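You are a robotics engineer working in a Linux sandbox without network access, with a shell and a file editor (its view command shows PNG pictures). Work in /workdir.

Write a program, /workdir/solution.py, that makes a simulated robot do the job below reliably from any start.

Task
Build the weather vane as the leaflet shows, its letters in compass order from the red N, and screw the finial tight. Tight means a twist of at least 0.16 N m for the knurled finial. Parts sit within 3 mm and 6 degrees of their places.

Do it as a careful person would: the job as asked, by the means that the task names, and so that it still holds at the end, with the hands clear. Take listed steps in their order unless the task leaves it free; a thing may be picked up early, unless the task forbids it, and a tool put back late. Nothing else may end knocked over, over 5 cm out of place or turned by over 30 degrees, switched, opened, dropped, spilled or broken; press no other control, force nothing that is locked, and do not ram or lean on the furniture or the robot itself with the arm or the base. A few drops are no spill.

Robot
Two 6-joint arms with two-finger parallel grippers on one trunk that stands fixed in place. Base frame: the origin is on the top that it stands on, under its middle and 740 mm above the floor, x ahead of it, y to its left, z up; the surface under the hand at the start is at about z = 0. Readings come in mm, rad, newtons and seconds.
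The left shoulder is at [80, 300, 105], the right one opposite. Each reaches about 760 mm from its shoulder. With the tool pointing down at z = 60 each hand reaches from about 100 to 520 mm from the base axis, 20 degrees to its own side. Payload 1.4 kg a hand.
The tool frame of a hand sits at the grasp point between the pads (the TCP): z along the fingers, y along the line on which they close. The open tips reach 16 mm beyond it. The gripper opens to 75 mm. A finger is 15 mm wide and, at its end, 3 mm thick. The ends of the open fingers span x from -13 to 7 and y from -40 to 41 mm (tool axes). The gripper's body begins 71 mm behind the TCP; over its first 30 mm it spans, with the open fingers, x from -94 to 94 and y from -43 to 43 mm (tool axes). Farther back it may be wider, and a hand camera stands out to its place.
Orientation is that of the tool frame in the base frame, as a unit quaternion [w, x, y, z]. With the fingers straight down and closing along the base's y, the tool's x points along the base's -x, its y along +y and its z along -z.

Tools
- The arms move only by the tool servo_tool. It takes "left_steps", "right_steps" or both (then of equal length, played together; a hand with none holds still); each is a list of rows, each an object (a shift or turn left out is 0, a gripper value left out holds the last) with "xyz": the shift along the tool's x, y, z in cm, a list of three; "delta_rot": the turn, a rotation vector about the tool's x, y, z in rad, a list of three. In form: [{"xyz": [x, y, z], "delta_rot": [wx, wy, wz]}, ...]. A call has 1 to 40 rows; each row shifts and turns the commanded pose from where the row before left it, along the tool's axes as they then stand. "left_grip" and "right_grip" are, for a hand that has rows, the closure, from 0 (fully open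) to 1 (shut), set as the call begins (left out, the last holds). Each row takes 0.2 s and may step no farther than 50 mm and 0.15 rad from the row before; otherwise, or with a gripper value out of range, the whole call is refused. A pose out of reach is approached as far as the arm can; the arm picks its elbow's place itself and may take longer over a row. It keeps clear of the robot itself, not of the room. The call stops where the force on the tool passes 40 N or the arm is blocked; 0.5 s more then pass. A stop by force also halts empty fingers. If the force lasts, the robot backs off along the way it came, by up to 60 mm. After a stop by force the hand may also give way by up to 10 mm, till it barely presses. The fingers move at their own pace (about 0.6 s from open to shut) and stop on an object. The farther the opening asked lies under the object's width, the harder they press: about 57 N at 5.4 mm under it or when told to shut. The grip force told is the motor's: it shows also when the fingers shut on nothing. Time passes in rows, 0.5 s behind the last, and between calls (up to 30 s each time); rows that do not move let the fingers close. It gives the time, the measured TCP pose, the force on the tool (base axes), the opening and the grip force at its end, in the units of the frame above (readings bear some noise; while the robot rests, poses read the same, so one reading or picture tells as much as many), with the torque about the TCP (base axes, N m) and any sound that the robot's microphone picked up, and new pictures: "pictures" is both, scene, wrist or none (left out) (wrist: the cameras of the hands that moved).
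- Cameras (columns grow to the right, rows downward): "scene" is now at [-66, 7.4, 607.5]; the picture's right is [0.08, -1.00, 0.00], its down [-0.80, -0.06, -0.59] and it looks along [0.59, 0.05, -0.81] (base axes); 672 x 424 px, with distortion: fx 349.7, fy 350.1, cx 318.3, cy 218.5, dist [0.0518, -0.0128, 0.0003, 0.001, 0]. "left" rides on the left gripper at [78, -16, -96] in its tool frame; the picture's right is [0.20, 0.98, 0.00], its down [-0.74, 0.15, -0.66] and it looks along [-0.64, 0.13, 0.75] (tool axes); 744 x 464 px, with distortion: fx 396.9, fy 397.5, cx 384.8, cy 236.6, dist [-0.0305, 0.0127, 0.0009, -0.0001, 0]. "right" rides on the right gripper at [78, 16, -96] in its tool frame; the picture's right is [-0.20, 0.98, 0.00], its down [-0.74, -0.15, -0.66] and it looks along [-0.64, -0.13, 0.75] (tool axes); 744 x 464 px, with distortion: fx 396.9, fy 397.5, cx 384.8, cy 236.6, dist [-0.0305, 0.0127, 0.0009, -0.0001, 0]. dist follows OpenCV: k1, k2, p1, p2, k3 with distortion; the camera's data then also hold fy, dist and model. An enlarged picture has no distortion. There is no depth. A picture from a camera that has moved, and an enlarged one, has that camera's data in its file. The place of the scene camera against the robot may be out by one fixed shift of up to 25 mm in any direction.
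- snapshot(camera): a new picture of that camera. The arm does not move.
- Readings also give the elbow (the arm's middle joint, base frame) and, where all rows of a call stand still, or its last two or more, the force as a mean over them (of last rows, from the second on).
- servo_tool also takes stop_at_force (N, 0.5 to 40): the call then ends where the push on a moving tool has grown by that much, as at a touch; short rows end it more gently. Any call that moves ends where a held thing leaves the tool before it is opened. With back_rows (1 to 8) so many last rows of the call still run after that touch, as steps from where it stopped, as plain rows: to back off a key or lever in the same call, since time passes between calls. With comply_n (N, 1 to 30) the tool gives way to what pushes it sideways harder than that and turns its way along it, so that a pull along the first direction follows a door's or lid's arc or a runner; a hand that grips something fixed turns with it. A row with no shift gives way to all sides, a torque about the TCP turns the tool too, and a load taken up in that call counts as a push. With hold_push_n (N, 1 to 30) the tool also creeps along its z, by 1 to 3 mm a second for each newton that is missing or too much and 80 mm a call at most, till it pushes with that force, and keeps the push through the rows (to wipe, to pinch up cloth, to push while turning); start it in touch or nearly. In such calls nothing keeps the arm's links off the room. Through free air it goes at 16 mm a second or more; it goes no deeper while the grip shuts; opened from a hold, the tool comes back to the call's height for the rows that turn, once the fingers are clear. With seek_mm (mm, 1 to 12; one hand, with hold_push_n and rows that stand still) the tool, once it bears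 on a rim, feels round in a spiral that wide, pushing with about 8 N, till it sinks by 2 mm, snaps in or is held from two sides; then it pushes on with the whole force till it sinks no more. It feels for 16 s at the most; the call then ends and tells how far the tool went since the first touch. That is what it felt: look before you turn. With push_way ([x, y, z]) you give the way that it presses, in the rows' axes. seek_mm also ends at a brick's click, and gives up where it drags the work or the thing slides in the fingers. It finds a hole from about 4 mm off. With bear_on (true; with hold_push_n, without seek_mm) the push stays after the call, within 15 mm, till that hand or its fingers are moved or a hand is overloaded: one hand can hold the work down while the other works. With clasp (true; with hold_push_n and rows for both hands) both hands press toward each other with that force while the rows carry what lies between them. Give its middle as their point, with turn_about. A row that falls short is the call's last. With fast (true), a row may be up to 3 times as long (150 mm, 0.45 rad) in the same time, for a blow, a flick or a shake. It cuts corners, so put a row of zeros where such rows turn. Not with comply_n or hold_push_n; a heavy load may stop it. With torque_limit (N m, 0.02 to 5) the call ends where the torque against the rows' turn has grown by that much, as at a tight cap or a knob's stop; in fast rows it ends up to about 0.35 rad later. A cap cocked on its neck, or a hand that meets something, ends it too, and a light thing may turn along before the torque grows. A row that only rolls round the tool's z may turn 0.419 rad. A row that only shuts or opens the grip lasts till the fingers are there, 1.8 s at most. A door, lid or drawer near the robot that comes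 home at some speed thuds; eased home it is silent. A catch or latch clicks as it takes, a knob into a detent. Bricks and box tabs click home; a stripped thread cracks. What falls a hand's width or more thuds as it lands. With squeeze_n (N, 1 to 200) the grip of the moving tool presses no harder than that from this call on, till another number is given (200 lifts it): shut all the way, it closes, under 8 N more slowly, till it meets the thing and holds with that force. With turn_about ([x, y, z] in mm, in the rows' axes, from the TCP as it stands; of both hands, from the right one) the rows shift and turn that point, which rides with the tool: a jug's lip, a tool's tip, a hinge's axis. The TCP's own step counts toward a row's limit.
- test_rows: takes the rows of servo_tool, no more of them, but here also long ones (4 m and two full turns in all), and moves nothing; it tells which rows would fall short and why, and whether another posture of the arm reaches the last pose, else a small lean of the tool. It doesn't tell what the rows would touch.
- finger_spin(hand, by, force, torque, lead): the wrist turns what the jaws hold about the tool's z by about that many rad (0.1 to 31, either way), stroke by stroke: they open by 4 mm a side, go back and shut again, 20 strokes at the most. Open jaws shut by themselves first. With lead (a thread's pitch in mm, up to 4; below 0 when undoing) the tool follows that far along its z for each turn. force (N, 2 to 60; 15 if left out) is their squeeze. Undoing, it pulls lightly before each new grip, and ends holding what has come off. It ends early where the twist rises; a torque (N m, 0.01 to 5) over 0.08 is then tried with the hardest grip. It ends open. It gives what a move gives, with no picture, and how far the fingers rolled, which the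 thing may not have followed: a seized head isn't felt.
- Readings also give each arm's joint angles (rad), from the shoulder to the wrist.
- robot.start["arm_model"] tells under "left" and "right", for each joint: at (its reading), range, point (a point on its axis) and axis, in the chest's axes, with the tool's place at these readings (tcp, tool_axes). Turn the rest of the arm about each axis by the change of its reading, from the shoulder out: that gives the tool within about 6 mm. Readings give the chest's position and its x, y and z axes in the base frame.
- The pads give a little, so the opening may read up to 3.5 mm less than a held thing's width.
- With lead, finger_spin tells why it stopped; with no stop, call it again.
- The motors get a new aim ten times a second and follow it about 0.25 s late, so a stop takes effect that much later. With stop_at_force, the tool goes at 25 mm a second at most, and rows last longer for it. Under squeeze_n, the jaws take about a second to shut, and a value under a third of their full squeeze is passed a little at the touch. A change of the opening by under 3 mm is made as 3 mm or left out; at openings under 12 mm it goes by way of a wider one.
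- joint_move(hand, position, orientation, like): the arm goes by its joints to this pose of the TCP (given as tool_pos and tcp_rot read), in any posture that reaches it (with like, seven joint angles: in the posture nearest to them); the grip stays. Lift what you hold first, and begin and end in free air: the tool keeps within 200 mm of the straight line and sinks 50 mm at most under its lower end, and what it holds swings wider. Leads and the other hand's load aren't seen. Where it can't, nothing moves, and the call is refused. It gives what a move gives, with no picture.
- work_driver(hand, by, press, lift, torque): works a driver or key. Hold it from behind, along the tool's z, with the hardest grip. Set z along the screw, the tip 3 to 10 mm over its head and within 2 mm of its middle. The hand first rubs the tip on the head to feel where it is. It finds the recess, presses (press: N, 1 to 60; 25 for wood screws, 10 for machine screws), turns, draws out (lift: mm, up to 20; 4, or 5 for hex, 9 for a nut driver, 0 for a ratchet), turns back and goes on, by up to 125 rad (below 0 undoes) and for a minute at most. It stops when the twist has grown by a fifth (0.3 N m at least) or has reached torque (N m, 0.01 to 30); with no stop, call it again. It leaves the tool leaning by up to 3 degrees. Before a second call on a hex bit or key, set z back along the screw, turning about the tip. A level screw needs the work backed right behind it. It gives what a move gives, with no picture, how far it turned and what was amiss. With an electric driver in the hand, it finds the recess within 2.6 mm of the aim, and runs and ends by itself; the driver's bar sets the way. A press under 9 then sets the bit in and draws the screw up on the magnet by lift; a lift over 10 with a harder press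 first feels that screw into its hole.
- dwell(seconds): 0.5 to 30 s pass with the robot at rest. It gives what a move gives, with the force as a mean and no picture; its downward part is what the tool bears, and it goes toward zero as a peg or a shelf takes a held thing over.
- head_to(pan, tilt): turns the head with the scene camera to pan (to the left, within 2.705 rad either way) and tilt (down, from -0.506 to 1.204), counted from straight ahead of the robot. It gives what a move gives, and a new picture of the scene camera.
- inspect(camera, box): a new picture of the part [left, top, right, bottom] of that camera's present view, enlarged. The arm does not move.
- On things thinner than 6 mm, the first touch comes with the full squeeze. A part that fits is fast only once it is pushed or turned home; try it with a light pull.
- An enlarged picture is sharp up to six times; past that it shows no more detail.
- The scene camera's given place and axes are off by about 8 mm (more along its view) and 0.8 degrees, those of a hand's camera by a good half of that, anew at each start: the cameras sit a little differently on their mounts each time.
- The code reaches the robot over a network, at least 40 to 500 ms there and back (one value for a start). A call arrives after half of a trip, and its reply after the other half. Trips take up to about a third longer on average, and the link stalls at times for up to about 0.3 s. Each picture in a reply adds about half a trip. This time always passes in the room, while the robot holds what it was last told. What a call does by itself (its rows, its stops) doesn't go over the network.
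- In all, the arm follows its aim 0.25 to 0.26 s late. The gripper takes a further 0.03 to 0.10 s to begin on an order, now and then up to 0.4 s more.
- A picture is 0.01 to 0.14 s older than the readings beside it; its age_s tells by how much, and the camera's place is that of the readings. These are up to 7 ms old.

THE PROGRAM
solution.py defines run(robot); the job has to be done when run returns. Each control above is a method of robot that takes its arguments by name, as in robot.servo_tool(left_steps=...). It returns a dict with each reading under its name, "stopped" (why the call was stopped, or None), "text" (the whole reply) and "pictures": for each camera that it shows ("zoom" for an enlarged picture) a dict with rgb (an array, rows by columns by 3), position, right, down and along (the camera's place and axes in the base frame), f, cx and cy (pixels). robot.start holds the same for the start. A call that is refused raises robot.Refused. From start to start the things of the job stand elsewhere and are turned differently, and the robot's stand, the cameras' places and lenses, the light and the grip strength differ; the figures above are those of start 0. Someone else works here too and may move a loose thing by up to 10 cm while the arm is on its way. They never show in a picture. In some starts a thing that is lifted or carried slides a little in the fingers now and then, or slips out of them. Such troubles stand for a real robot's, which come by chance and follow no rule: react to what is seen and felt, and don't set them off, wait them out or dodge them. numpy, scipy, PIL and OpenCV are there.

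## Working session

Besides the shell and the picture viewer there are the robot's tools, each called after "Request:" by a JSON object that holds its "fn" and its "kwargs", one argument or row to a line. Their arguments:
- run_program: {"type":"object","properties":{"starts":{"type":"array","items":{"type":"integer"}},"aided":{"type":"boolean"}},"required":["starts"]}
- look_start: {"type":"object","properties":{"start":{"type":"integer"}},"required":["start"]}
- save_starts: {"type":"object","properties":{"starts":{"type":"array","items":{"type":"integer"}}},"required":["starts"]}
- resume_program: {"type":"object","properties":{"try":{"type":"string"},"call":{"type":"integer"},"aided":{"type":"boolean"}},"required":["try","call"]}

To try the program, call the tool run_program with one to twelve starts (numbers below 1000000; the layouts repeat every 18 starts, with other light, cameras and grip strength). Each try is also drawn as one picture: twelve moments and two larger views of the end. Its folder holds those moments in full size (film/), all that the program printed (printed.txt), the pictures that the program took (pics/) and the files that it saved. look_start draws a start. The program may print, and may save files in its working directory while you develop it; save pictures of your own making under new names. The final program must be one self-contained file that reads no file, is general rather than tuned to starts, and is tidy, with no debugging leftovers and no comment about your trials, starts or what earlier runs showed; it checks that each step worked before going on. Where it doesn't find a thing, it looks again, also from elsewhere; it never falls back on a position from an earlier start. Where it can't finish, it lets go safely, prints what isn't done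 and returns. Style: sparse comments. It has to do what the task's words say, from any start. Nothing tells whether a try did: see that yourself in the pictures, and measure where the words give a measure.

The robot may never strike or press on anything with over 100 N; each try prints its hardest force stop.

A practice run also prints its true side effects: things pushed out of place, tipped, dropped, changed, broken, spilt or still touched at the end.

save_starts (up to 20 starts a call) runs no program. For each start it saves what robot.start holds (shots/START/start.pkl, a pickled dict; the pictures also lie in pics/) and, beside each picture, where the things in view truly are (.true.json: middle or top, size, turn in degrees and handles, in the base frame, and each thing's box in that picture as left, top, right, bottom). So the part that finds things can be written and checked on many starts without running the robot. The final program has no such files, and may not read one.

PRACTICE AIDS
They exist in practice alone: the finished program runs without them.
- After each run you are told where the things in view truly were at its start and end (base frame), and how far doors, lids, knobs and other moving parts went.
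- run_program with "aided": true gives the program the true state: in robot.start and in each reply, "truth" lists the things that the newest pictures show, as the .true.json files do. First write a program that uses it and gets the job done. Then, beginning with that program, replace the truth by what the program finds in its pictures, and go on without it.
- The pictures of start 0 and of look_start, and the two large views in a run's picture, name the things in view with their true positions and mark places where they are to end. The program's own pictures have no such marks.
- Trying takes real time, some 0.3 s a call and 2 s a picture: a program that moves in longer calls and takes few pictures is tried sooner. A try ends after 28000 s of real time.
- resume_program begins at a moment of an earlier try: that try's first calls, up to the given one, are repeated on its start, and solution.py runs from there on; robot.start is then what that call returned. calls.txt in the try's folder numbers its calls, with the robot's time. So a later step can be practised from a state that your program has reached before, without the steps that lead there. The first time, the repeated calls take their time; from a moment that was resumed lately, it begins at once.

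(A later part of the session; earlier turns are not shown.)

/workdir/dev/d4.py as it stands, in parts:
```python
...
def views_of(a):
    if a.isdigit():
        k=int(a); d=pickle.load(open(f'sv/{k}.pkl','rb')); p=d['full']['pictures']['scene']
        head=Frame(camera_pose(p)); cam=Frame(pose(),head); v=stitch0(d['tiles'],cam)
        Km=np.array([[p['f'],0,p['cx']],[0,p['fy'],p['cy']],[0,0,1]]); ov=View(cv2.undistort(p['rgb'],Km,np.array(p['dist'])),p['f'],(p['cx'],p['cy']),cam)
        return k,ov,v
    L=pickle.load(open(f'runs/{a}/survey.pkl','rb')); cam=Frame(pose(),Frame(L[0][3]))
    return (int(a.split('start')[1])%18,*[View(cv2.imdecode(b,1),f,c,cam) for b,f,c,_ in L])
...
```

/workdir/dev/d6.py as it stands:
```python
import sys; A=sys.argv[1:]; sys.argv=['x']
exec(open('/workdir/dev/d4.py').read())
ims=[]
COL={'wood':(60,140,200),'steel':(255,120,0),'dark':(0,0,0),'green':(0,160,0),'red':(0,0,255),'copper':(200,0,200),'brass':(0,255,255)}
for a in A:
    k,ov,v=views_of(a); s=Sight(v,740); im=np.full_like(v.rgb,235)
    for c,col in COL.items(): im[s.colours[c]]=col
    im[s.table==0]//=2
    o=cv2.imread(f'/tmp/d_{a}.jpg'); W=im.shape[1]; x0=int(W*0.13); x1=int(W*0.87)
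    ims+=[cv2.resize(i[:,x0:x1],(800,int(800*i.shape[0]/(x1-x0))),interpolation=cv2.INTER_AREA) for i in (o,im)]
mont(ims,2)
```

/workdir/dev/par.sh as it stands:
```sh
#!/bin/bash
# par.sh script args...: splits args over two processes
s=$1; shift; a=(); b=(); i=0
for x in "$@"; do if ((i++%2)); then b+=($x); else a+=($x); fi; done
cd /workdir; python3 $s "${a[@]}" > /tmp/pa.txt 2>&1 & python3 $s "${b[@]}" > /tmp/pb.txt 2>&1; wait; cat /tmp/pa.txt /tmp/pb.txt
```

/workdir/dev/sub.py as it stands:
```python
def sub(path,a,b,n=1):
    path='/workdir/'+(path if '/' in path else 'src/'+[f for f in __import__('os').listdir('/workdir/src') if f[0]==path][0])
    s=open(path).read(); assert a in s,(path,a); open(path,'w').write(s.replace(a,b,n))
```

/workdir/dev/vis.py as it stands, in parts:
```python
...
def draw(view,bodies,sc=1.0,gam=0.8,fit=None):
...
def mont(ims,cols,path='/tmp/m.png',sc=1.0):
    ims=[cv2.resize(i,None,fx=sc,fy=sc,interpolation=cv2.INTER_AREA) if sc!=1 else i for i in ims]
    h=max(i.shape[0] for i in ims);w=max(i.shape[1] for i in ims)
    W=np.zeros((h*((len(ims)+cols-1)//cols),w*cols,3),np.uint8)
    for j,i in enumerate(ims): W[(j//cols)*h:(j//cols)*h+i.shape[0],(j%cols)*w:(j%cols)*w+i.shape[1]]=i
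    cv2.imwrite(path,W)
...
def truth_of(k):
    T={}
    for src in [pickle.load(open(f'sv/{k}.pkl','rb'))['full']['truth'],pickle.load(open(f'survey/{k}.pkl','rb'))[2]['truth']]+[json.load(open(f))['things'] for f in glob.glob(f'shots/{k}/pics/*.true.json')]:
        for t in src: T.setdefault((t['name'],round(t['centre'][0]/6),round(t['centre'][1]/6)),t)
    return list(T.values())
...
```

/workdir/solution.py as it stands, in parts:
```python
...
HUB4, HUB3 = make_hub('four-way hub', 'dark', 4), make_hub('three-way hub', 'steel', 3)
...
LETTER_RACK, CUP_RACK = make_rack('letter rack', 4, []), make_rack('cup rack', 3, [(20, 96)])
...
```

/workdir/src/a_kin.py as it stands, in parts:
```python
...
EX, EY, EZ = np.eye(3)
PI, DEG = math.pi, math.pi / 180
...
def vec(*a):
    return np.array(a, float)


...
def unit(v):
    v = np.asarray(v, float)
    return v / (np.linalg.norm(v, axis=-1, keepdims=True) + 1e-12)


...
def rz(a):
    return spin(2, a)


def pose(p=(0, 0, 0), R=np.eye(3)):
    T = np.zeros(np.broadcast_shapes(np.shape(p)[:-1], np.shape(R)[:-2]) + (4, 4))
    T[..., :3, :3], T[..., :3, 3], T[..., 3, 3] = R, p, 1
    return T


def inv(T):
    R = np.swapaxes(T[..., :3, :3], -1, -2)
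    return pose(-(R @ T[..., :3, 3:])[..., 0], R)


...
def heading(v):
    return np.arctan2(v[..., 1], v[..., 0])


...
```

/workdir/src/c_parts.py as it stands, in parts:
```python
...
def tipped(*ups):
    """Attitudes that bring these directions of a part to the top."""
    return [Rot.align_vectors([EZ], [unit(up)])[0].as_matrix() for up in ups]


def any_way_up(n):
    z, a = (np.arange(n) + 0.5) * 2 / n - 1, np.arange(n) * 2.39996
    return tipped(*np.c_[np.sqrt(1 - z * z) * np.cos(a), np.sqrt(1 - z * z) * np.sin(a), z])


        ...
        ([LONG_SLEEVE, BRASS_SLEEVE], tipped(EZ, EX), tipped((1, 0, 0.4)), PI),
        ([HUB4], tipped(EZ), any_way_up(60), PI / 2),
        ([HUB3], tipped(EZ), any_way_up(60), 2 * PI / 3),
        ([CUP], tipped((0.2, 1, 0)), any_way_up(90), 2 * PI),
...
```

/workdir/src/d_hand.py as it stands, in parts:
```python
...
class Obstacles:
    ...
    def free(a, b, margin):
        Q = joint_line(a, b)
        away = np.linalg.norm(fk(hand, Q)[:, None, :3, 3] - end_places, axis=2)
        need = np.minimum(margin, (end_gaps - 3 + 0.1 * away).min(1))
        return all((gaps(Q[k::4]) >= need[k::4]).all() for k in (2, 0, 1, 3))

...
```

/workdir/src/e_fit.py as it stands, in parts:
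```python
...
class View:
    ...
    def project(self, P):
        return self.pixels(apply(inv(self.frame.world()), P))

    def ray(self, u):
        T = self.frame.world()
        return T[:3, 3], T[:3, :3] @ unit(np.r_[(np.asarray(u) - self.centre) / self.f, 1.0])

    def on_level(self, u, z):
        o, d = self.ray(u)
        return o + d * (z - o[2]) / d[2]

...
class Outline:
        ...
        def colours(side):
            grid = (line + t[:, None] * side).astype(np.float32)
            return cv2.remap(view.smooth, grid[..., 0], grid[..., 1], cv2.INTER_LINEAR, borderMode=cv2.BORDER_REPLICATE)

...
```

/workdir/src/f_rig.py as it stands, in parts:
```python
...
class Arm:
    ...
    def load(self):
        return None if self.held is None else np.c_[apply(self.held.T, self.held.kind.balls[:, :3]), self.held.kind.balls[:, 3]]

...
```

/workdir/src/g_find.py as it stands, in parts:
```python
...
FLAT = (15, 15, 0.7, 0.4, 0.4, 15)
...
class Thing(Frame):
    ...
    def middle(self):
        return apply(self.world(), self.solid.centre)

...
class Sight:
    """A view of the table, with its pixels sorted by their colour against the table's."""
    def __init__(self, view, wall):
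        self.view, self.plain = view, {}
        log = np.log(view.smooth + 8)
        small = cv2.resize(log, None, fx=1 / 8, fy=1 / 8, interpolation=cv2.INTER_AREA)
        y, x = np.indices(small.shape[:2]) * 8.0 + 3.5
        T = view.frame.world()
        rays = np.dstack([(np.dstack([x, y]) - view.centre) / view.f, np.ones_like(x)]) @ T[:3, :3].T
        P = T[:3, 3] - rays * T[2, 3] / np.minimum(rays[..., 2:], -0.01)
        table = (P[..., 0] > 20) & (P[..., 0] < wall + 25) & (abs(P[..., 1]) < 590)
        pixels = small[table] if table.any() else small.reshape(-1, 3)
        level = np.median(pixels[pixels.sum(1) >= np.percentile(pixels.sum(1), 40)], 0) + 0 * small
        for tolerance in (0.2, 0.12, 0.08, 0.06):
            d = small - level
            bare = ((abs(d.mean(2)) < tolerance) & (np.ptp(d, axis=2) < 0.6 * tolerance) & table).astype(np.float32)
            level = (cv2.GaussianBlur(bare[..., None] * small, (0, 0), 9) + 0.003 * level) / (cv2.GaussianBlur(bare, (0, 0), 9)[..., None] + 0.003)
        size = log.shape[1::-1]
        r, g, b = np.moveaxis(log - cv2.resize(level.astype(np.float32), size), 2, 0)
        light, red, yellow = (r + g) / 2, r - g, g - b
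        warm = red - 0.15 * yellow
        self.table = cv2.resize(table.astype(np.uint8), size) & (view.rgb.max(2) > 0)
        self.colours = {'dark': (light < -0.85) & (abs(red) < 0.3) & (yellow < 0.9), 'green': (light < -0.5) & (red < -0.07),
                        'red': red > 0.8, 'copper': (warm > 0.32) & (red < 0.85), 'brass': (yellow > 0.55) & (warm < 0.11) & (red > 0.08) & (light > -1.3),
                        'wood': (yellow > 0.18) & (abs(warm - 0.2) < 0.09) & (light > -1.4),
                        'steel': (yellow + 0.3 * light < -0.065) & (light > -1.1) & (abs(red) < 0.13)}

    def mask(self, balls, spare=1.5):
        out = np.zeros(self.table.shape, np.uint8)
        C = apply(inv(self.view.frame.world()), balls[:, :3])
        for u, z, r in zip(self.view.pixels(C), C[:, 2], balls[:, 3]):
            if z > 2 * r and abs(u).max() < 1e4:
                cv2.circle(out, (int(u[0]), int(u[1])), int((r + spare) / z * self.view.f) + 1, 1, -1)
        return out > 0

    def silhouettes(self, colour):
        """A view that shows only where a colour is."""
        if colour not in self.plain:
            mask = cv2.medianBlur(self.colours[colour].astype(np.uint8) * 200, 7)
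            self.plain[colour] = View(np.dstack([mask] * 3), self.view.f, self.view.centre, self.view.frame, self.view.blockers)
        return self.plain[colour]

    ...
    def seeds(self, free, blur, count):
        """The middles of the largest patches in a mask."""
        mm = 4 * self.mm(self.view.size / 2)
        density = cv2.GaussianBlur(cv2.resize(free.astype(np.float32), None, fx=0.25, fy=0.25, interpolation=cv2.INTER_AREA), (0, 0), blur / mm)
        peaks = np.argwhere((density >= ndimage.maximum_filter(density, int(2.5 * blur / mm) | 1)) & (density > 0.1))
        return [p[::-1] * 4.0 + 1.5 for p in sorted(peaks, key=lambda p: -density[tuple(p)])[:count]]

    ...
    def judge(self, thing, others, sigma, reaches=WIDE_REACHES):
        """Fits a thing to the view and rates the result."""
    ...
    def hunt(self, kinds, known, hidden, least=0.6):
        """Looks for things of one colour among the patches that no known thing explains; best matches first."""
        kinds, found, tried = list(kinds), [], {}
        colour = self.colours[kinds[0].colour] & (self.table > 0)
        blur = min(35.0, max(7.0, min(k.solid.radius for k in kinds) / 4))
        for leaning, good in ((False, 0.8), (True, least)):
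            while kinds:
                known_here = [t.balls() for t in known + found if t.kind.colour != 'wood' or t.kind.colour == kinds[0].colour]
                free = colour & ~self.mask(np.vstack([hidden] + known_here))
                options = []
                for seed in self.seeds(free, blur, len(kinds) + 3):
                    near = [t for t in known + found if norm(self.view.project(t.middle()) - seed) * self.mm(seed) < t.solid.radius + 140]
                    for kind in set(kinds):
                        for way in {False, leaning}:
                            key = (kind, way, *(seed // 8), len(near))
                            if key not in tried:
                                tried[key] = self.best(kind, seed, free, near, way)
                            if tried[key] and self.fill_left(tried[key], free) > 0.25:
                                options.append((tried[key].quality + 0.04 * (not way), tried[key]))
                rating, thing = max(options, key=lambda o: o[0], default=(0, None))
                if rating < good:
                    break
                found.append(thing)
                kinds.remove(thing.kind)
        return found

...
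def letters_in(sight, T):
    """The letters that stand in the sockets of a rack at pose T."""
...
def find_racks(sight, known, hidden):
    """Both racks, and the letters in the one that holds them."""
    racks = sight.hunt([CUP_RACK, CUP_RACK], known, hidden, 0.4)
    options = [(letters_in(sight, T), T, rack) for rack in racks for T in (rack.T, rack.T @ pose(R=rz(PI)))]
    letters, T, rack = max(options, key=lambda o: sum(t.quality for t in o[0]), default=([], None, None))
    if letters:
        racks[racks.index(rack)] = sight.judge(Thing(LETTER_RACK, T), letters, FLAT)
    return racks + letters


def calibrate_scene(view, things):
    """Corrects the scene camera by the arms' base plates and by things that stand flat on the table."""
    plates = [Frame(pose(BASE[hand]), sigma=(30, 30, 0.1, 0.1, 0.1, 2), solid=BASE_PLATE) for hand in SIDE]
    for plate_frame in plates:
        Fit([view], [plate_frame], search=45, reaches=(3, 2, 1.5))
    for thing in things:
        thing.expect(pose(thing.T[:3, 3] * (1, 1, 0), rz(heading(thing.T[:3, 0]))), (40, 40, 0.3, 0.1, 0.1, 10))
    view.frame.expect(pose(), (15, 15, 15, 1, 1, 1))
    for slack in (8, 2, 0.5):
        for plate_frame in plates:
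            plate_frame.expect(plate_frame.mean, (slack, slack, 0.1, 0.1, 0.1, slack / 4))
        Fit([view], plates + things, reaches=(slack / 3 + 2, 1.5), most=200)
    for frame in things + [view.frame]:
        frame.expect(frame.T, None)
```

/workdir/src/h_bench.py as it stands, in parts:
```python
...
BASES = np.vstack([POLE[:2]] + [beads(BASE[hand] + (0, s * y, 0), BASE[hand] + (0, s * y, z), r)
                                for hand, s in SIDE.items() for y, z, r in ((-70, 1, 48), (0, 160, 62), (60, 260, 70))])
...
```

View /tmp/m.png

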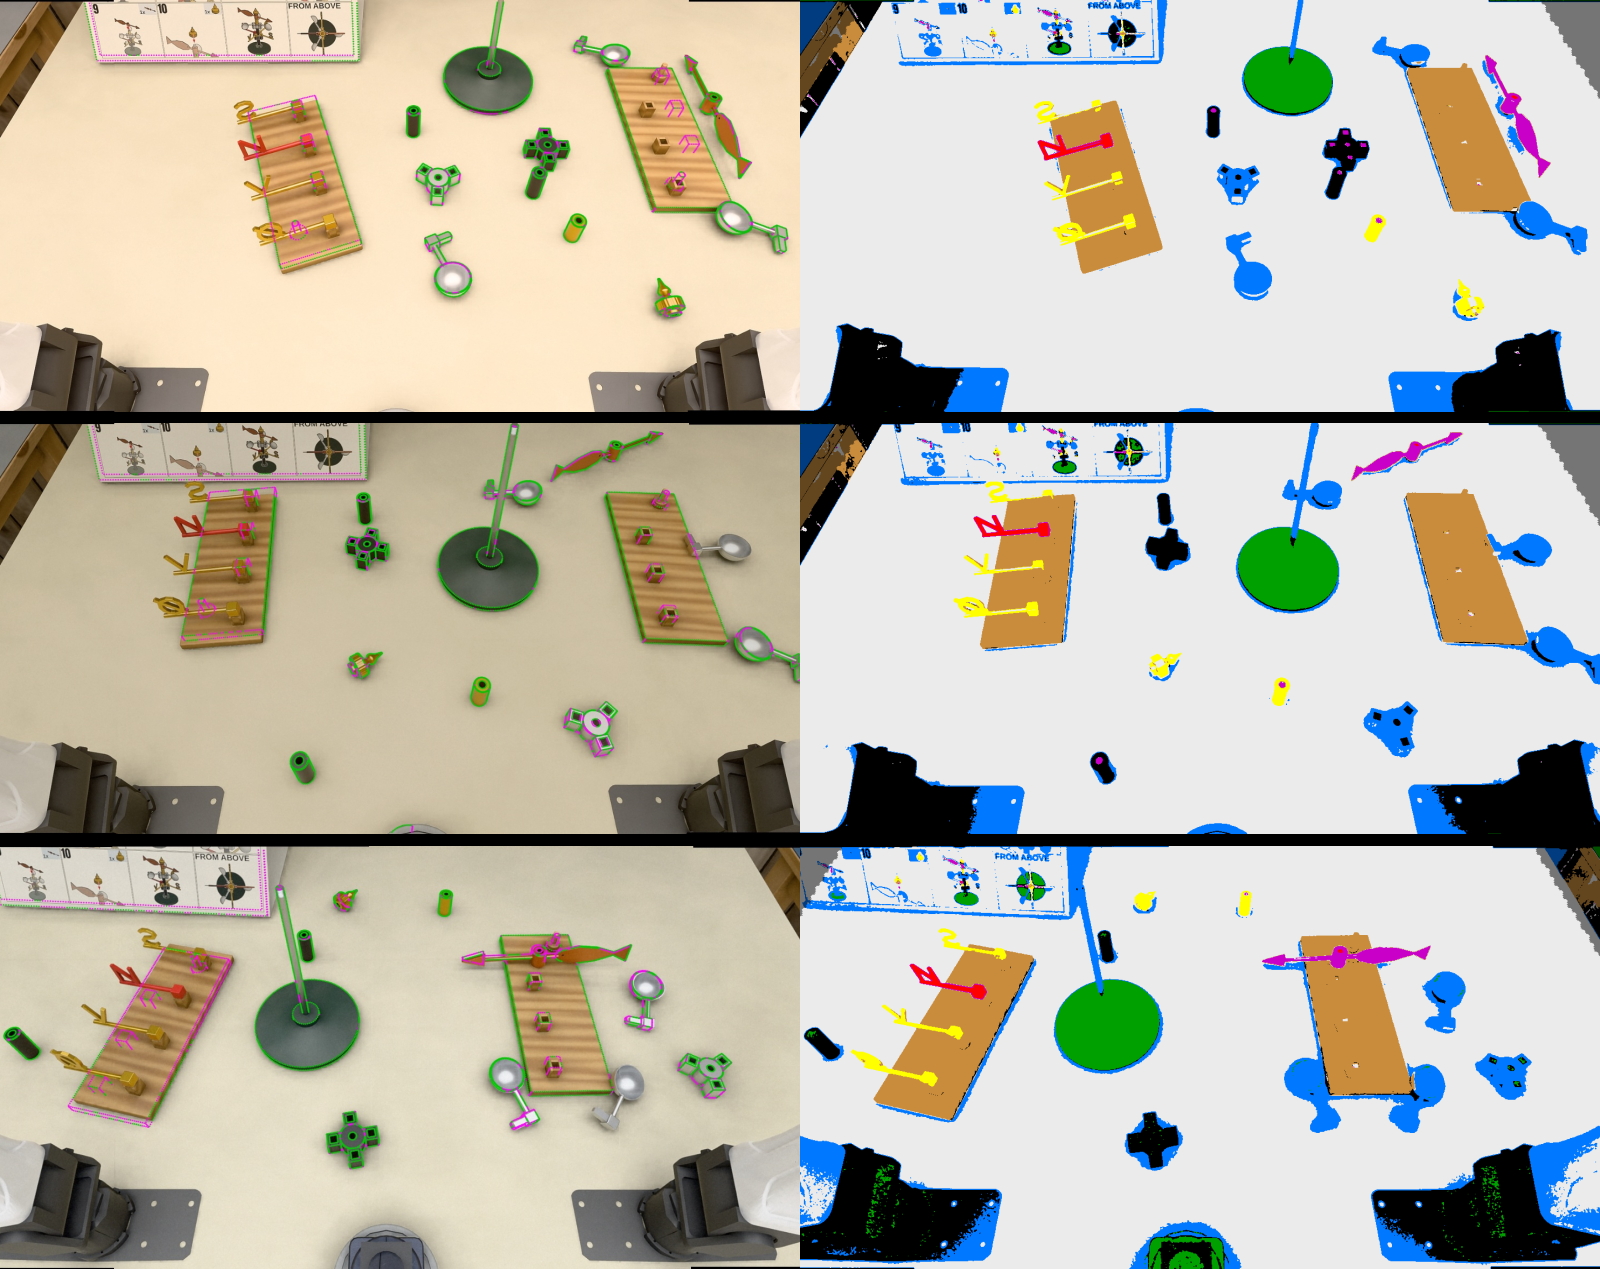

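```bash
cd /workdir && cat > /tmp/ed.py <<'EOF'
exec(open('/workdir/dev/sub.py').read())
sub('g','''    racks = sight.hunt([CUP_RACK, CUP_RACK], known, hidden, 0.4)
    options = [(letters_in(sight, T), T, rack) for rack in racks for T in (rack.T, rack.T @ pose(R=rz(PI)))]
    letters, T, rack = max(options, key=lambda o: sum(t.quality for t in o[0]), default=([], None, None))
    if letters:
        racks[racks.index(rack)] = sight.judge(Thing(LETTER_RACK, T), letters, FLAT)
    return racks + letters
''','''    wood = cv2.morphologyEx((sight.colours['wood'] & ~sight.mask(hidden)).astype(np.uint8) & sight.table, cv2.MORPH_OPEN, np.ones((5, 5)))
    labels, count = ndimage.label(cv2.dilate(wood, np.ones((25, 25))))
    found = []
    for label in np.argsort(-ndimage.sum(wood, labels, range(1, count + 1)))[:2] + 1:
        P = sight.view.on_level(np.argwhere((labels == label) & (wood > 0))[::7, ::-1], 8)[:, :2]
        centre, size, angle = cv2.minAreaRect(P.astype(np.float32))
        if max(size) > 150:
            ends = [pose((*centre, 0), rz((angle + 90 * (size[0] > size[1]) + turn) * DEG)) for turn in (0, 180)]
            racks = [sight.judge(Thing(CUP_RACK, T), known, FLAT) for T in ends]
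            letters, rack = max(((letters_in(sight, r.T), r) for r in racks), key=lambda o: sum(t.quality for t in o[0]) + o[1].quality)
            found += [sight.judge(Thing(LETTER_RACK, rack.T), letters, FLAT) if letters else rack] + letters
    return found
''')
sub('e','''        return T[:3, 3], T[:3, :3] @ unit(np.r_[(np.asarray(u) - self.centre) / self.f, 1.0])''',
'''        return T[:3, 3], unit(np.insert((np.asarray(u) - self.centre) / self.f, 2, 1.0, -1)) @ T[:3, :3].T''')
sub('e','''        return o + d * (z - o[2]) / d[2]''','''        return o + d * (z - o[2]) / d[..., 2:]''')
sub('g','''        table = (P[..., 0] > 20) & (P[..., 0] < wall + 25) & (abs(P[..., 1]) < 590)''',
'''        x, y = P[..., 0], abs(P[..., 1])
        table = (x > 40) & (x < wall + 25) & (y < 590) & (np.hypot(x, y) > 88) & ((x > 102) | (y < 192))''')
sub('c','''        ([HUB4], tipped(EZ), any_way_up(60), PI / 2),
        ([HUB3], tipped(EZ), any_way_up(60), 2 * PI / 3),''','''        ([HUB4], tipped(EZ), any_way_up(60)[26:], PI / 2),
        ([HUB3], tipped(EZ), any_way_up(60)[26:], 2 * PI / 3),''')
EOF
python3 /tmp/ed.py; (time dev/par.sh dev/d4.py $(seq 0 17)) 2>&1 | cut -c1-400
```

```text
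0 16 18s south  q0.62 e4 | four-w q0.68 e11 | wind c q0.73 e12 | wind c q0.60 e2 | MISS long s[373, 213]t0 | MISS fish p[524, -289]t3
2 17 13s south  q0.62 e8 | MISS fish p[525, -214]t52
4 18 12s 
6 13 18s cup ra q0.27 e622 | long s q0.56 e691 tilt73/0 | wind c q0.62 e17 | MISS long s[545, -100]t0 | MISS north [326, 203]t2 | MISS east l[198, 202]t2 | MISS south [390, 204]t2 | MISS west l[262, 202]t2 | MISS long s[451, -122]t0
8 17 13s finial q0.74 e1 tilt41/90 | MISS fish p[580, -233]t3
10 18 15s south  q0.61 e5
12 17 13s south  q0.71 e9 | wind c q0.66 e22 tilt94/81 | three- q0.60 e9 | MISS long s[588, 77]t0
14 16 18s four-w q0.78 e634 tilt46/0 | wind c q0.86 e17 tilt111/90 | three- q0.61 e4 | MISS long s[185, -229]t0 | MISS four-w[386, -111]t0 | MISS long s[318, 62]t0
16 18 13s wind c q0.72 e327 tilt114/90 | MISS wind c[627, -141]t90
1 14 16s cup ra q0.21 e632 | finial q0.74 e1 tilt39/90 | wind c q0.61 e239 tilt108/90 | MISS north [383, 338]t2 | MISS east l[274, 406]t2 | MISS south [437, 304]t2 | MISS west l[328, 372]t2 | MISS wind c[526, -270]t87 | MISS letter[345, 338]t0
3 17 13s MISS finial[544, 55]t90
5 17 17s finial q0.75 e1 tilt57/90 | MISS south [458, 282]t2
7 18 17s fish p q0.81 e5 tilt177/3 | wind c q0.61 e3 | wind c q0.60 e12
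9 17 14s fish p q0.87 e11 | MISS south [506, 278]t2
11 17 21s MISS fish p[309, -103]t3
13 17 19s west l q0.56 e3 | east l q0.40 e4 | north  q0.54 e5 | south  q0.61 e5 | fish p q0.37 e8 | finial q0.73 e2 tilt46/90 | wind c q0.61 e2 | wind c q0.47 e3 | MISS wind c[200, -275]t115
15 18 20s 
17 17 18s east l q0.61 e5 | three- q0.61 e11 | MISS fish p[610, -250]t105

real	2m38.553s
user	4m45.910s
sys	0m4.434s
```

```bash
cd /workdir && python3 dev/d6.py 6 14 1 && echo ok
```

```text
ok
```

View /tmp/m.png

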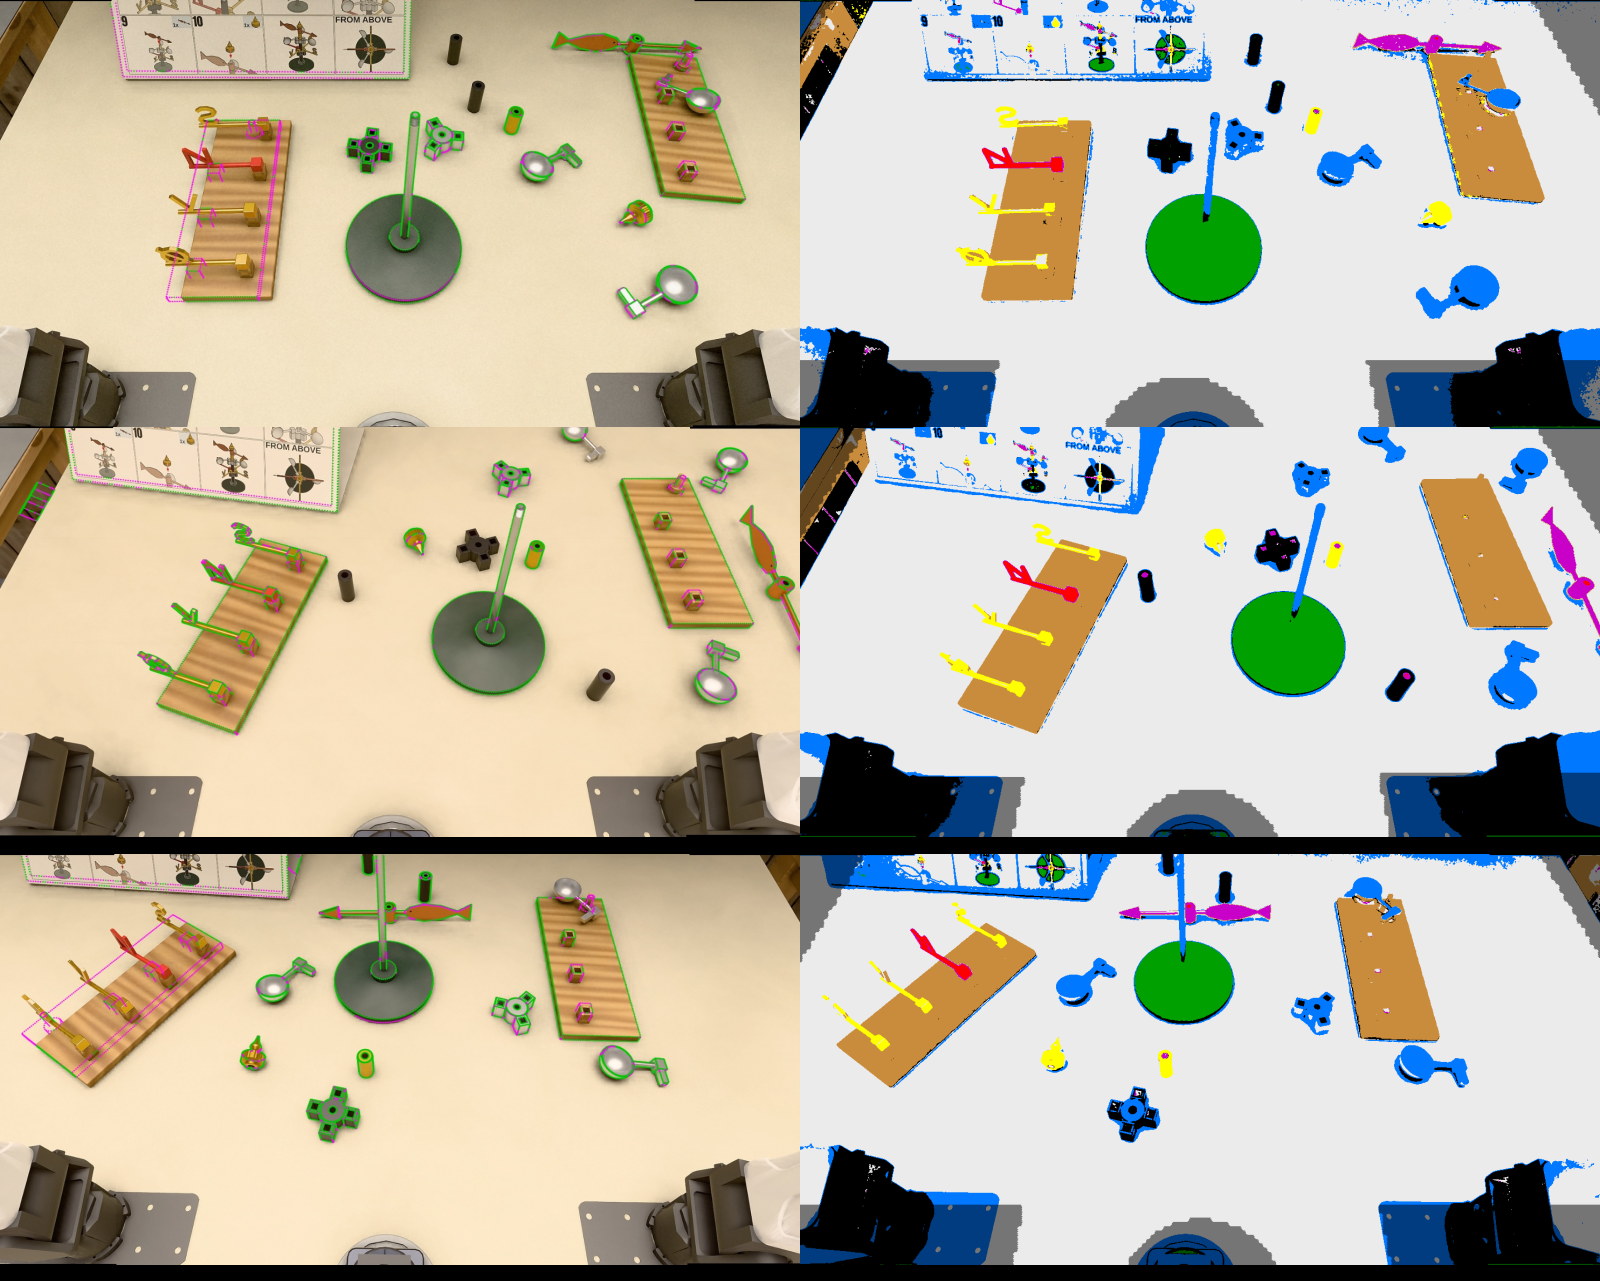

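```bash
cd /workdir && cat > /tmp/ed.py <<'EOF'
exec(open('/workdir/dev/sub.py').read())
sub('g','''    wood = cv2.morphologyEx((sight.colours['wood'] & ~sight.mask(hidden)).astype(np.uint8) & sight.table, cv2.MORPH_OPEN, np.ones((5, 5)))
''','''    wood = cv2.medianBlur((sight.colours['wood'] & ~sight.mask(hidden)).astype(np.uint8) & sight.table, 13)
''')
sub('g','''        density = cv2.GaussianBlur(cv2.resize(free.astype(np.float32), None, fx=0.25, fy=0.25, interpolation=cv2.INTER_AREA), (0, 0), blur / mm)
        peaks = np.argwhere((density >= ndimage.maximum_filter(density, int(2.5 * blur / mm) | 1)) & (density > 0.1))
''','''        small = cv2.resize(free.astype(np.float32), None, fx=0.25, fy=0.25, interpolation=cv2.INTER_AREA)
        density = cv2.GaussianBlur(small, (0, 0), blur / mm) - cv2.GaussianBlur(small, (0, 0), 3 * blur / mm)
        peaks = np.argwhere((density >= ndimage.maximum_filter(density, int(2.5 * blur / mm) | 1)) & (density > 0.05))
''')
sub('g','''        size = log.shape[1::-1]
''','''        labels = ndimage.label(ndimage.binary_opening(bare > 0, iterations=2))[0]
        if labels.any():
            hull = cv2.convexHull(np.argwhere(labels == np.bincount(labels[labels > 0]).argmax())[:, ::-1].astype(np.int32))
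            table &= ndimage.binary_dilation(cv2.fillConvexPoly(np.zeros(table.shape, np.uint8), hull, 1))
        size = log.shape[1::-1]
''')
sub('g',"blur = min(35.0, max(7.0, min(k.solid.radius for k in kinds) / 4))","blur = min(16.0, max(7.0, min(k.solid.radius for k in kinds) / 4))")
EOF
python3 /tmp/ed.py; (time dev/par.sh dev/d4.py $(seq 0 17)) 2>&1 | cut -c1-400
```

```text
0 18 16s south  q0.62 e4 | four-w q0.68 e11 | fish p q0.73 e8 tilt178/3 | wind c q0.73 e12 | wind c q0.60 e2
2 16 13s MISS south [435, 321]t2 | MISS fish p[525, -214]t52
4 18 11s 
6 13 15s cup ra q0.27 e622 | wind c q0.63 e17 | MISS north [326, 203]t2 | MISS east l[198, 202]t2 | MISS south [390, 204]t2 | MISS west l[262, 202]t2 | MISS fish p[569, -373]t3
8 17 14s finial q0.74 e1 tilt41/90 | MISS fish p[580, -233]t3
10 14 12s cup ra q0.07 e469 | MISS north [362, 229]t2 | MISS east l[235, 210]t2 | MISS south [425, 238]t2 | MISS west l[298, 219]t2
12 18 13s south  q0.71 e9 | wind c q0.72 e14 | three- q0.60 e9
14 18 17s wind c q0.86 e17 tilt111/90 | three- q0.61 e4
16 14 14s cup ra q0.55 e581 | MISS north [417, 479]t2 | MISS east l[291, 463]t2 | MISS south [481, 488]t2 | MISS west l[354, 471]t2 | MISS letter[388, 456]t0
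1 17 16s long s q0.69 e4 tilt70/0 | fish p q0.82 e9 | finial q0.74 e1 tilt39/90 | wind c q0.74 e18 | MISS long s[610, 50]t0
3 17 12s MISS finial[544, 55]t90
5 17 16s finial q0.75 e1 tilt57/90 | MISS south [458, 282]t2
7 18 14s wind c q0.61 e3 | wind c q0.61 e12
9 17 14s fish p q0.86 e11 | three- q0.61 e3 | MISS south [506, 278]t2
11 18 19s 
13 18 20s east l q0.40 e4 | north  q0.56 e5 | south  q0.62 e5 | fish p q0.47 e8 | finial q0.74 e2 tilt47/90 | wind c q0.49 e3 | wind c q0.26 e488 tilt35/90 | MISS wind c[200, -275]t115
15 18 17s 
17 17 16s three- q0.61 e11 | MISS fish p[610, -250]t105

real	2m27.514s
user	4m27.819s
sys	0m4.148s
```

```bash
cd /workdir && cat > dev/d7.py <<'EOF'
import sys; A=sys.argv[1:]; sys.argv=['x']
exec(open('/workdir/dev/d4.py').read())
ims=[]
for a in A:
    k,ov,v=views_of(a); wall,cam,L=pickle.load(open(f'sv/found{k}.pkl','rb')); v.frame.T=inv(v.frame.parent.T)@cam
    s=Sight(v,wall)
    wood = cv2.medianBlur((s.colours['wood'] & ~s.mask(BASES)).astype(np.uint8) & s.table, 13)
    im=v.rgb[:,:,::-1].copy(); im[wood>0]=(0,0,255); im[s.table==0]//=2
    labels, count = ndimage.label(cv2.dilate(wood, np.ones((25, 25))))
    for label in np.argsort(-ndimage.sum(wood, labels, range(1, count + 1)))[:2] + 1:
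        P = s.view.on_level(np.argwhere((labels == label) & (wood > 0))[::7, ::-1], 8)[:, :2]
        r=cv2.minAreaRect(P.astype(np.float32)); print(k,np.round(np.r_[r[0],r[1],r[2]]))
        cv2.polylines(im,[np.int32(v.project(np.c_[cv2.boxPoints(r),[8]*4]))],1,(255,0,0),2)
    ims.append(im)
mont(ims,2,sc=0.45)
EOF
python3 dev/d7.py 6 10 16 13
```

```text
6 [296. 196. 254. 126.   1.]
6 [ 432. -410.  105.  265.   84.]
10 [ 481. -296.  102.  271.   79.]
10 [317. 176. 211.  48.   9.]
16 [ 480. -118.  264.  103.   17.]
16 [383. 456. 242. 106.   8.]
13 [307. 298. 105. 254.  77.]
13 [ 334. -223.  260.  107.    1.]
```

View /tmp/m.png

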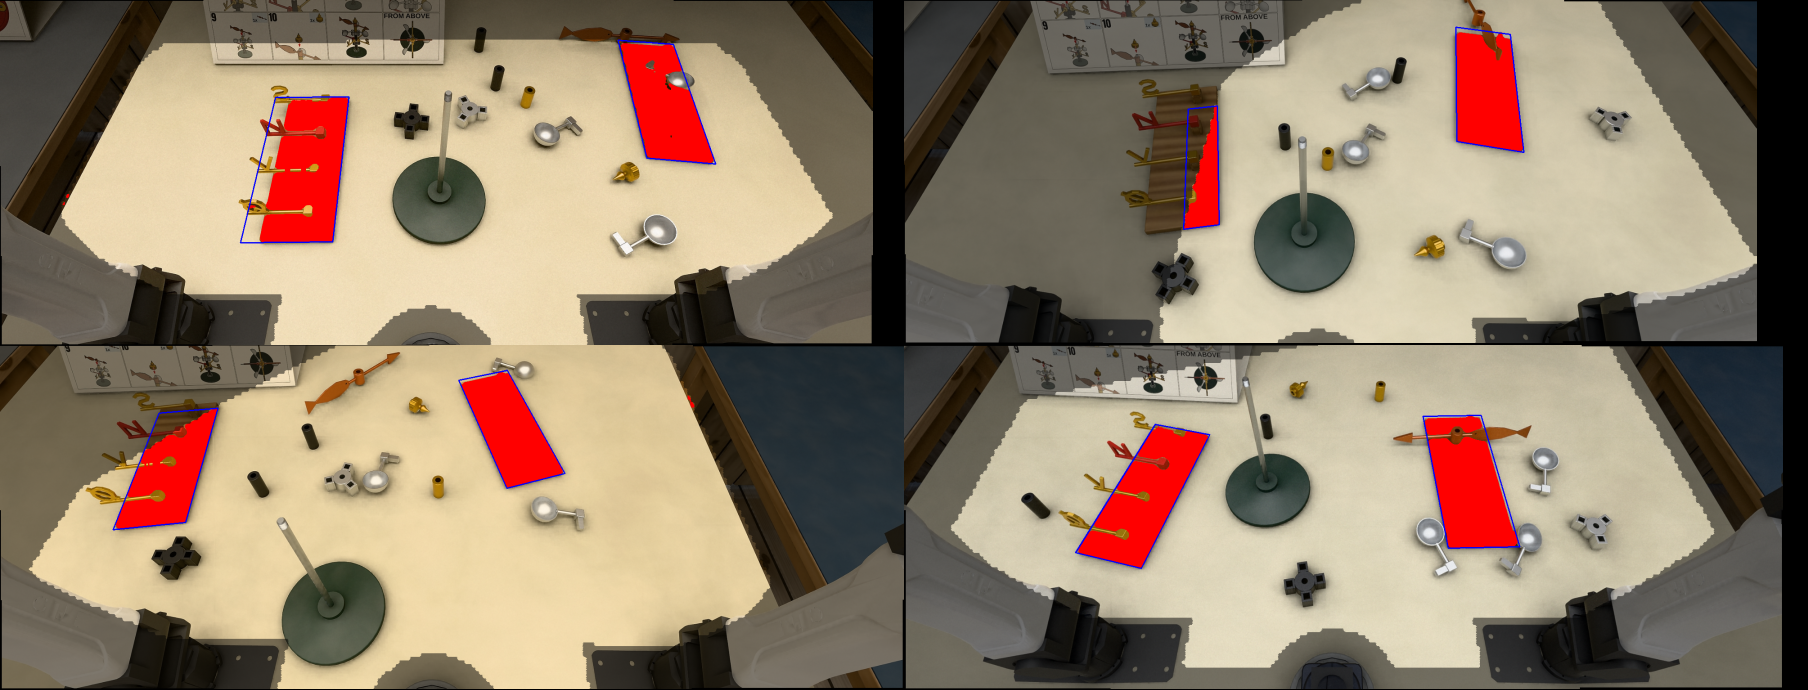

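```bash
cd /workdir && cat > /tmp/ed.py <<'EOF'
exec(open('/workdir/dev/sub.py').read())
s=open('/workdir/src/g_find.py').read()
a=s.index("    wood = cv2.medianBlur((sight"); b=s.index("def calibrate_scene")
s=s[:a]+'''    cell = 4.0
    x, y = np.mgrid[0:800:cell, -600:600:cell]
    u = sight.view.project(np.dstack([x, y, 0 * x + 8])).astype(np.float32)
    wood = cv2.remap((sight.colours['wood'] * sight.table * ~sight.mask(hidden)).astype(np.float32), u[..., 0], u[..., 1], cv2.INTER_LINEAR)
    yaws, spots = np.arange(0, 180, 2) * DEG, np.dstack(np.mgrid[-36:37, -36:37, 0:1]).reshape(73, 73, 3) * cell
    boards = [np.clip((vec(54, 129, 9) - abs(spots @ rz(yaw))).min(2) / cell, 0, 1) for yaw in yaws]
    cover = np.array([cv2.filter2D(wood, -1, board / board.sum(), borderType=cv2.BORDER_CONSTANT) for board in boards])
    found = []
    for _ in range(2):
        k, i, j = np.unravel_index(cover.argmax(), cover.shape)
        if cover[k, i, j] > 0.5:
            racks = [sight.judge(Thing(CUP_RACK, pose((x[i, j], y[i, j], 0), rz(yaws[k] + turn))), known, FLAT) for turn in (0, PI)]
            letters, rack = max(((letters_in(sight, r.T), r) for r in racks), key=lambda o: sum(t.quality for t in o[0]) + o[1].quality)
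            found += [sight.judge(Thing(LETTER_RACK, rack.T), letters, FLAT) if letters else rack] + letters
        cover[:, np.hypot(x - x[i, j], y - y[i, j]) < 100] = 0
    return found


'''+s[b:]
s=s.replace("np.dstack(np.mgrid[-36:37, -36:37, 0:1]).reshape(73, 73, 3) * cell","np.dstack([*np.mgrid[-36:37, -36:37] * cell, np.zeros((73, 73))])")
open('/workdir/src/g_find.py','w').write(s)
sub('g','''        labels = ndimage.label(ndimage.binary_opening(bare > 0, iterations=2))[0]
        if labels.any():
            hull = cv2.convexHull(np.argwhere(labels == np.bincount(labels[labels > 0]).argmax())[:, ::-1].astype(np.int32))
            table &= ndimage.binary_dilation(cv2.fillConvexPoly(np.zeros(table.shape, np.uint8), hull, 1))
''','''        wide = np.argwhere(ndimage.binary_opening(bare > 0, iterations=2))[:, ::-1].astype(np.int32)
        if len(wide):
            table &= ndimage.binary_dilation(cv2.fillConvexPoly(np.zeros(table.shape, np.uint8), cv2.convexHull(wide), 1), iterations=2)
''')
EOF
python3 /tmp/ed.py; python3 - <<'EOF'
import pickle
print([round(pickle.load(open(f'/workdir/sv/found{k}.pkl','rb'))[0]) for k in range(18)])
EOF
cat > dev/d8.py <<'EOF'
import sys; A=sys.argv[1:]; sys.argv=['x']
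exec(open('/workdir/dev/d4.py').read())
ims=[]
for a in A:
    k,ov,v=views_of(a); wall,cam,L=pickle.load(open(f'sv/found{k}.pkl','rb')); v.frame.T=inv(v.frame.parent.T)@cam
    im=ov.rgb[:,:,::-1].copy(); cv2.polylines(im,[np.int32(ov.project(np.array([(wall,-500,0),(wall,500,0)])))],0,(255,0,0),1); ims.append(im)
mont(ims,2)
EOF
python3 dev/d8.py 6 13 0 14
```

```text
[784, 780, 728, 780, 780, 732, 780, 780, 724, 780, 732, 784, 780, 732, 784, 780, 776, 780]
```

View /tmp/m.png

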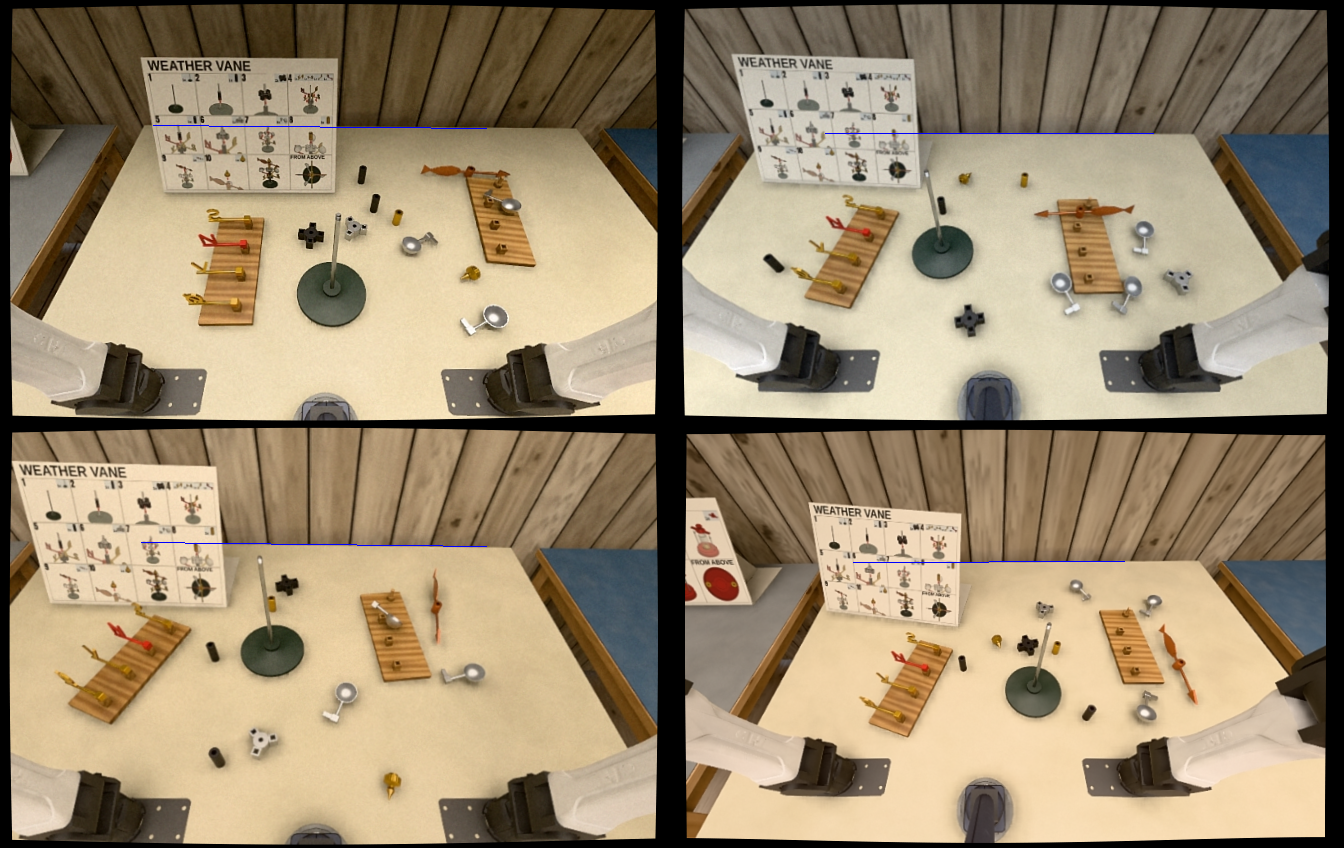

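```bash
cd /workdir && cat > /tmp/ed.py <<'EOF'
exec(open('/workdir/dev/sub.py').read())
sub('g','''        wide = np.argwhere(ndimage.binary_opening(bare > 0, iterations=2))[:, ::-1].astype(np.int32)
        if len(wide):
            table &= ndimage.binary_dilation(cv2.fillConvexPoly(np.zeros(table.shape, np.uint8), cv2.convexHull(wide), 1), iterations=2)
''','''        sides = P[ndimage.binary_opening(bare > 0, iterations=2), 1]
        if len(sides):
            table &= (P[..., 1] > sides.min() - 10) & (P[..., 1] < sides.max() + 10)
''')
EOF
python3 /tmp/ed.py; (time dev/par.sh dev/d4.py $(seq 0 17)) 2>&1 | cut -c1-400
```

```text
0 18 15s south  q0.62 e4 | four-w q0.68 e11 | fish p q0.73 e8 tilt178/3 | wind c q0.73 e12 | wind c q0.61 e2
2 17 13s south  q0.61 e8 | MISS fish p[525, -214]t52
4 14 12s cup ra q0.61 e511 | MISS north [358, 162]t2 | MISS east l[237, 120]t2 | MISS south [418, 183]t2 | MISS west l[297, 141]t2
6 18 14s wind c q0.66 e18
8 17 14s finial q0.73 e1 tilt42/90 | MISS fish p[580, -233]t3
10 15 13s south  q0.58 e1 | MISS north [362, 229]t2 | MISS east l[235, 210]t2 | MISS west l[298, 219]t2
12 18 13s south  q0.71 e9 | wind c q0.71 e14 | three- q0.60 e9
14 18 17s four-w q0.76 e634 tilt46/0 | wind c q0.84 e17 tilt111/90 | three- q0.61 e4 | MISS four-w[386, -111]t0
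16 18 13s wind c q0.71 e327 tilt114/90 | MISS wind c[627, -141]t90
1 18 14s fish p q0.82 e9 | finial q0.75 e1 tilt39/90 | wind c q0.81 e239 tilt108/90 | MISS wind c[526, -270]t87
3 17 12s MISS finial[544, 55]t90
5 14 18s finial q0.74 e1 tilt58/90 | MISS north [394, 283]t2 | MISS east l[266, 283]t2 | MISS south [458, 282]t2 | MISS west l[330, 283]t2 | MISS letter[362, 263]t0
7 18 15s wind c q0.60 e12
9 14 15s fish p q0.84 e11 | three- q0.61 e3 | MISS north [443, 287]t2 | MISS east l[316, 303]t2 | MISS south [506, 278]t2 | MISS west l[379, 295]t2 | MISS letter[409, 271]t0
11 18 18s 
13 17 22s east l q0.40 e4 | north  q0.53 e5 | fish p q0.47 e8 | finial q0.73 e2 tilt47/90 | wind c q0.49 e3 | MISS wind c[200, -275]t115
15 18 20s 
17 17 19s three- q0.61 e11 | MISS fish p[610, -250]t105

real	2m34.372s
user	4m35.301s
sys	0m3.986s
```

```bash
cd /workdir && cat > dev/d7.py <<'EOF'
import sys; A=sys.argv[1:]; sys.argv=['x']
exec(open('/workdir/dev/d4.py').read())
ims=[]
for a in A:
    k,ov,v=views_of(a); wall,cam,L=pickle.load(open(f'sv/found{k}.pkl','rb')); v.frame.T=inv(v.frame.parent.T)@cam
    s=Sight(v,wall)
    oj=s.judge
    def j(t,o,sg,*a):
        T=t.T.copy(); r=oj(t,o,sg,*a)
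        if t.kind.colour=='wood': print(k,t.kind.name,T[:2,3],round(heading(T[:3,0])/DEG),'->',t.T[:3,3],round(heading(t.T[:3,0])/DEG),round(t.quality,2))
        return r
    s.judge=j
    th=find_racks(s,[],BASES); print([(x['centre'],x['yaw']) for x in truth_of(k) if 'letter rack' in x['name']][:1])
    im=draw(v,th); u=v.project(th[0].middle() if th[0].T[1,3]>0 else th[-1].middle()).astype(int)
    c=lambda i:i[max(0,u[1]-220):u[1]+220,max(0,u[0]-220):u[0]+220]
    ims+=[c(im),c(s.silhouettes('wood').rgb)]
mont(ims,4)
EOF
python3 dev/d7.py 4 5 9 10
```

```text
4 cup rack [ 416. -376.] 90 -> [ 416.5  -375.19   -0.59] 91 0.67
4 cup rack [ 416. -376.] -90 -> [ 416.44 -375.3    -0.75] -89 0.75
4 cup rack [332. 132.] 110 -> [329.92 131.53   1.58] 109 0.6
4 cup rack [332. 132.] -70 -> [329.65 131.46   1.6 ] -71 0.57
[]
5 cup rack [ 348. -240.] 90 -> [ 347.4  -241.43   -0.67] 90 0.7
5 cup rack [ 348. -240.] -90 -> [ 347.56 -241.54   -0.88] -90 0.78
5 cup rack [360. 264.] 88 -> [360.04 264.18  -0.39] 89 0.58
5 cup rack [360. 264.] -92 -> [359.3  264.01  -0.07] -91 0.63
[([362.0, 263.0, 16.0], 90.0)]
9 cup rack [ 444. -304.] 88 -> [ 446.86 -303.18   -0.77] 89 0.66
9 cup rack [ 444. -304.] -92 -> [ 446.9  -303.21   -0.81] -91 0.72
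9 cup rack [408. 272.] 82 -> [406.84 273.24  -0.11] 82 0.57
9 cup rack [408. 272.] -98 -> [411.86 273.22  -1.16] -97 0.64
[([409.0, 271.0, 16.0], 82.0)]
10 cup rack [ 476. -296.] 80 -> [ 476.65 -295.56   -0.61] 79 0.67
10 cup rack [ 476. -296.] -100 -> [ 476.66 -295.58   -0.64] -101 0.74
10 cup rack [332. 204.] 98 -> [331.66 204.89   0.57] 98 0.63
10 cup rack [332. 204.] -82 -> [329.76 204.79  -0.29] -81 0.59
10 letter rack [331.66 204.89] 98 -> [331.53 204.83   0.63] 98 0.67
[]
```

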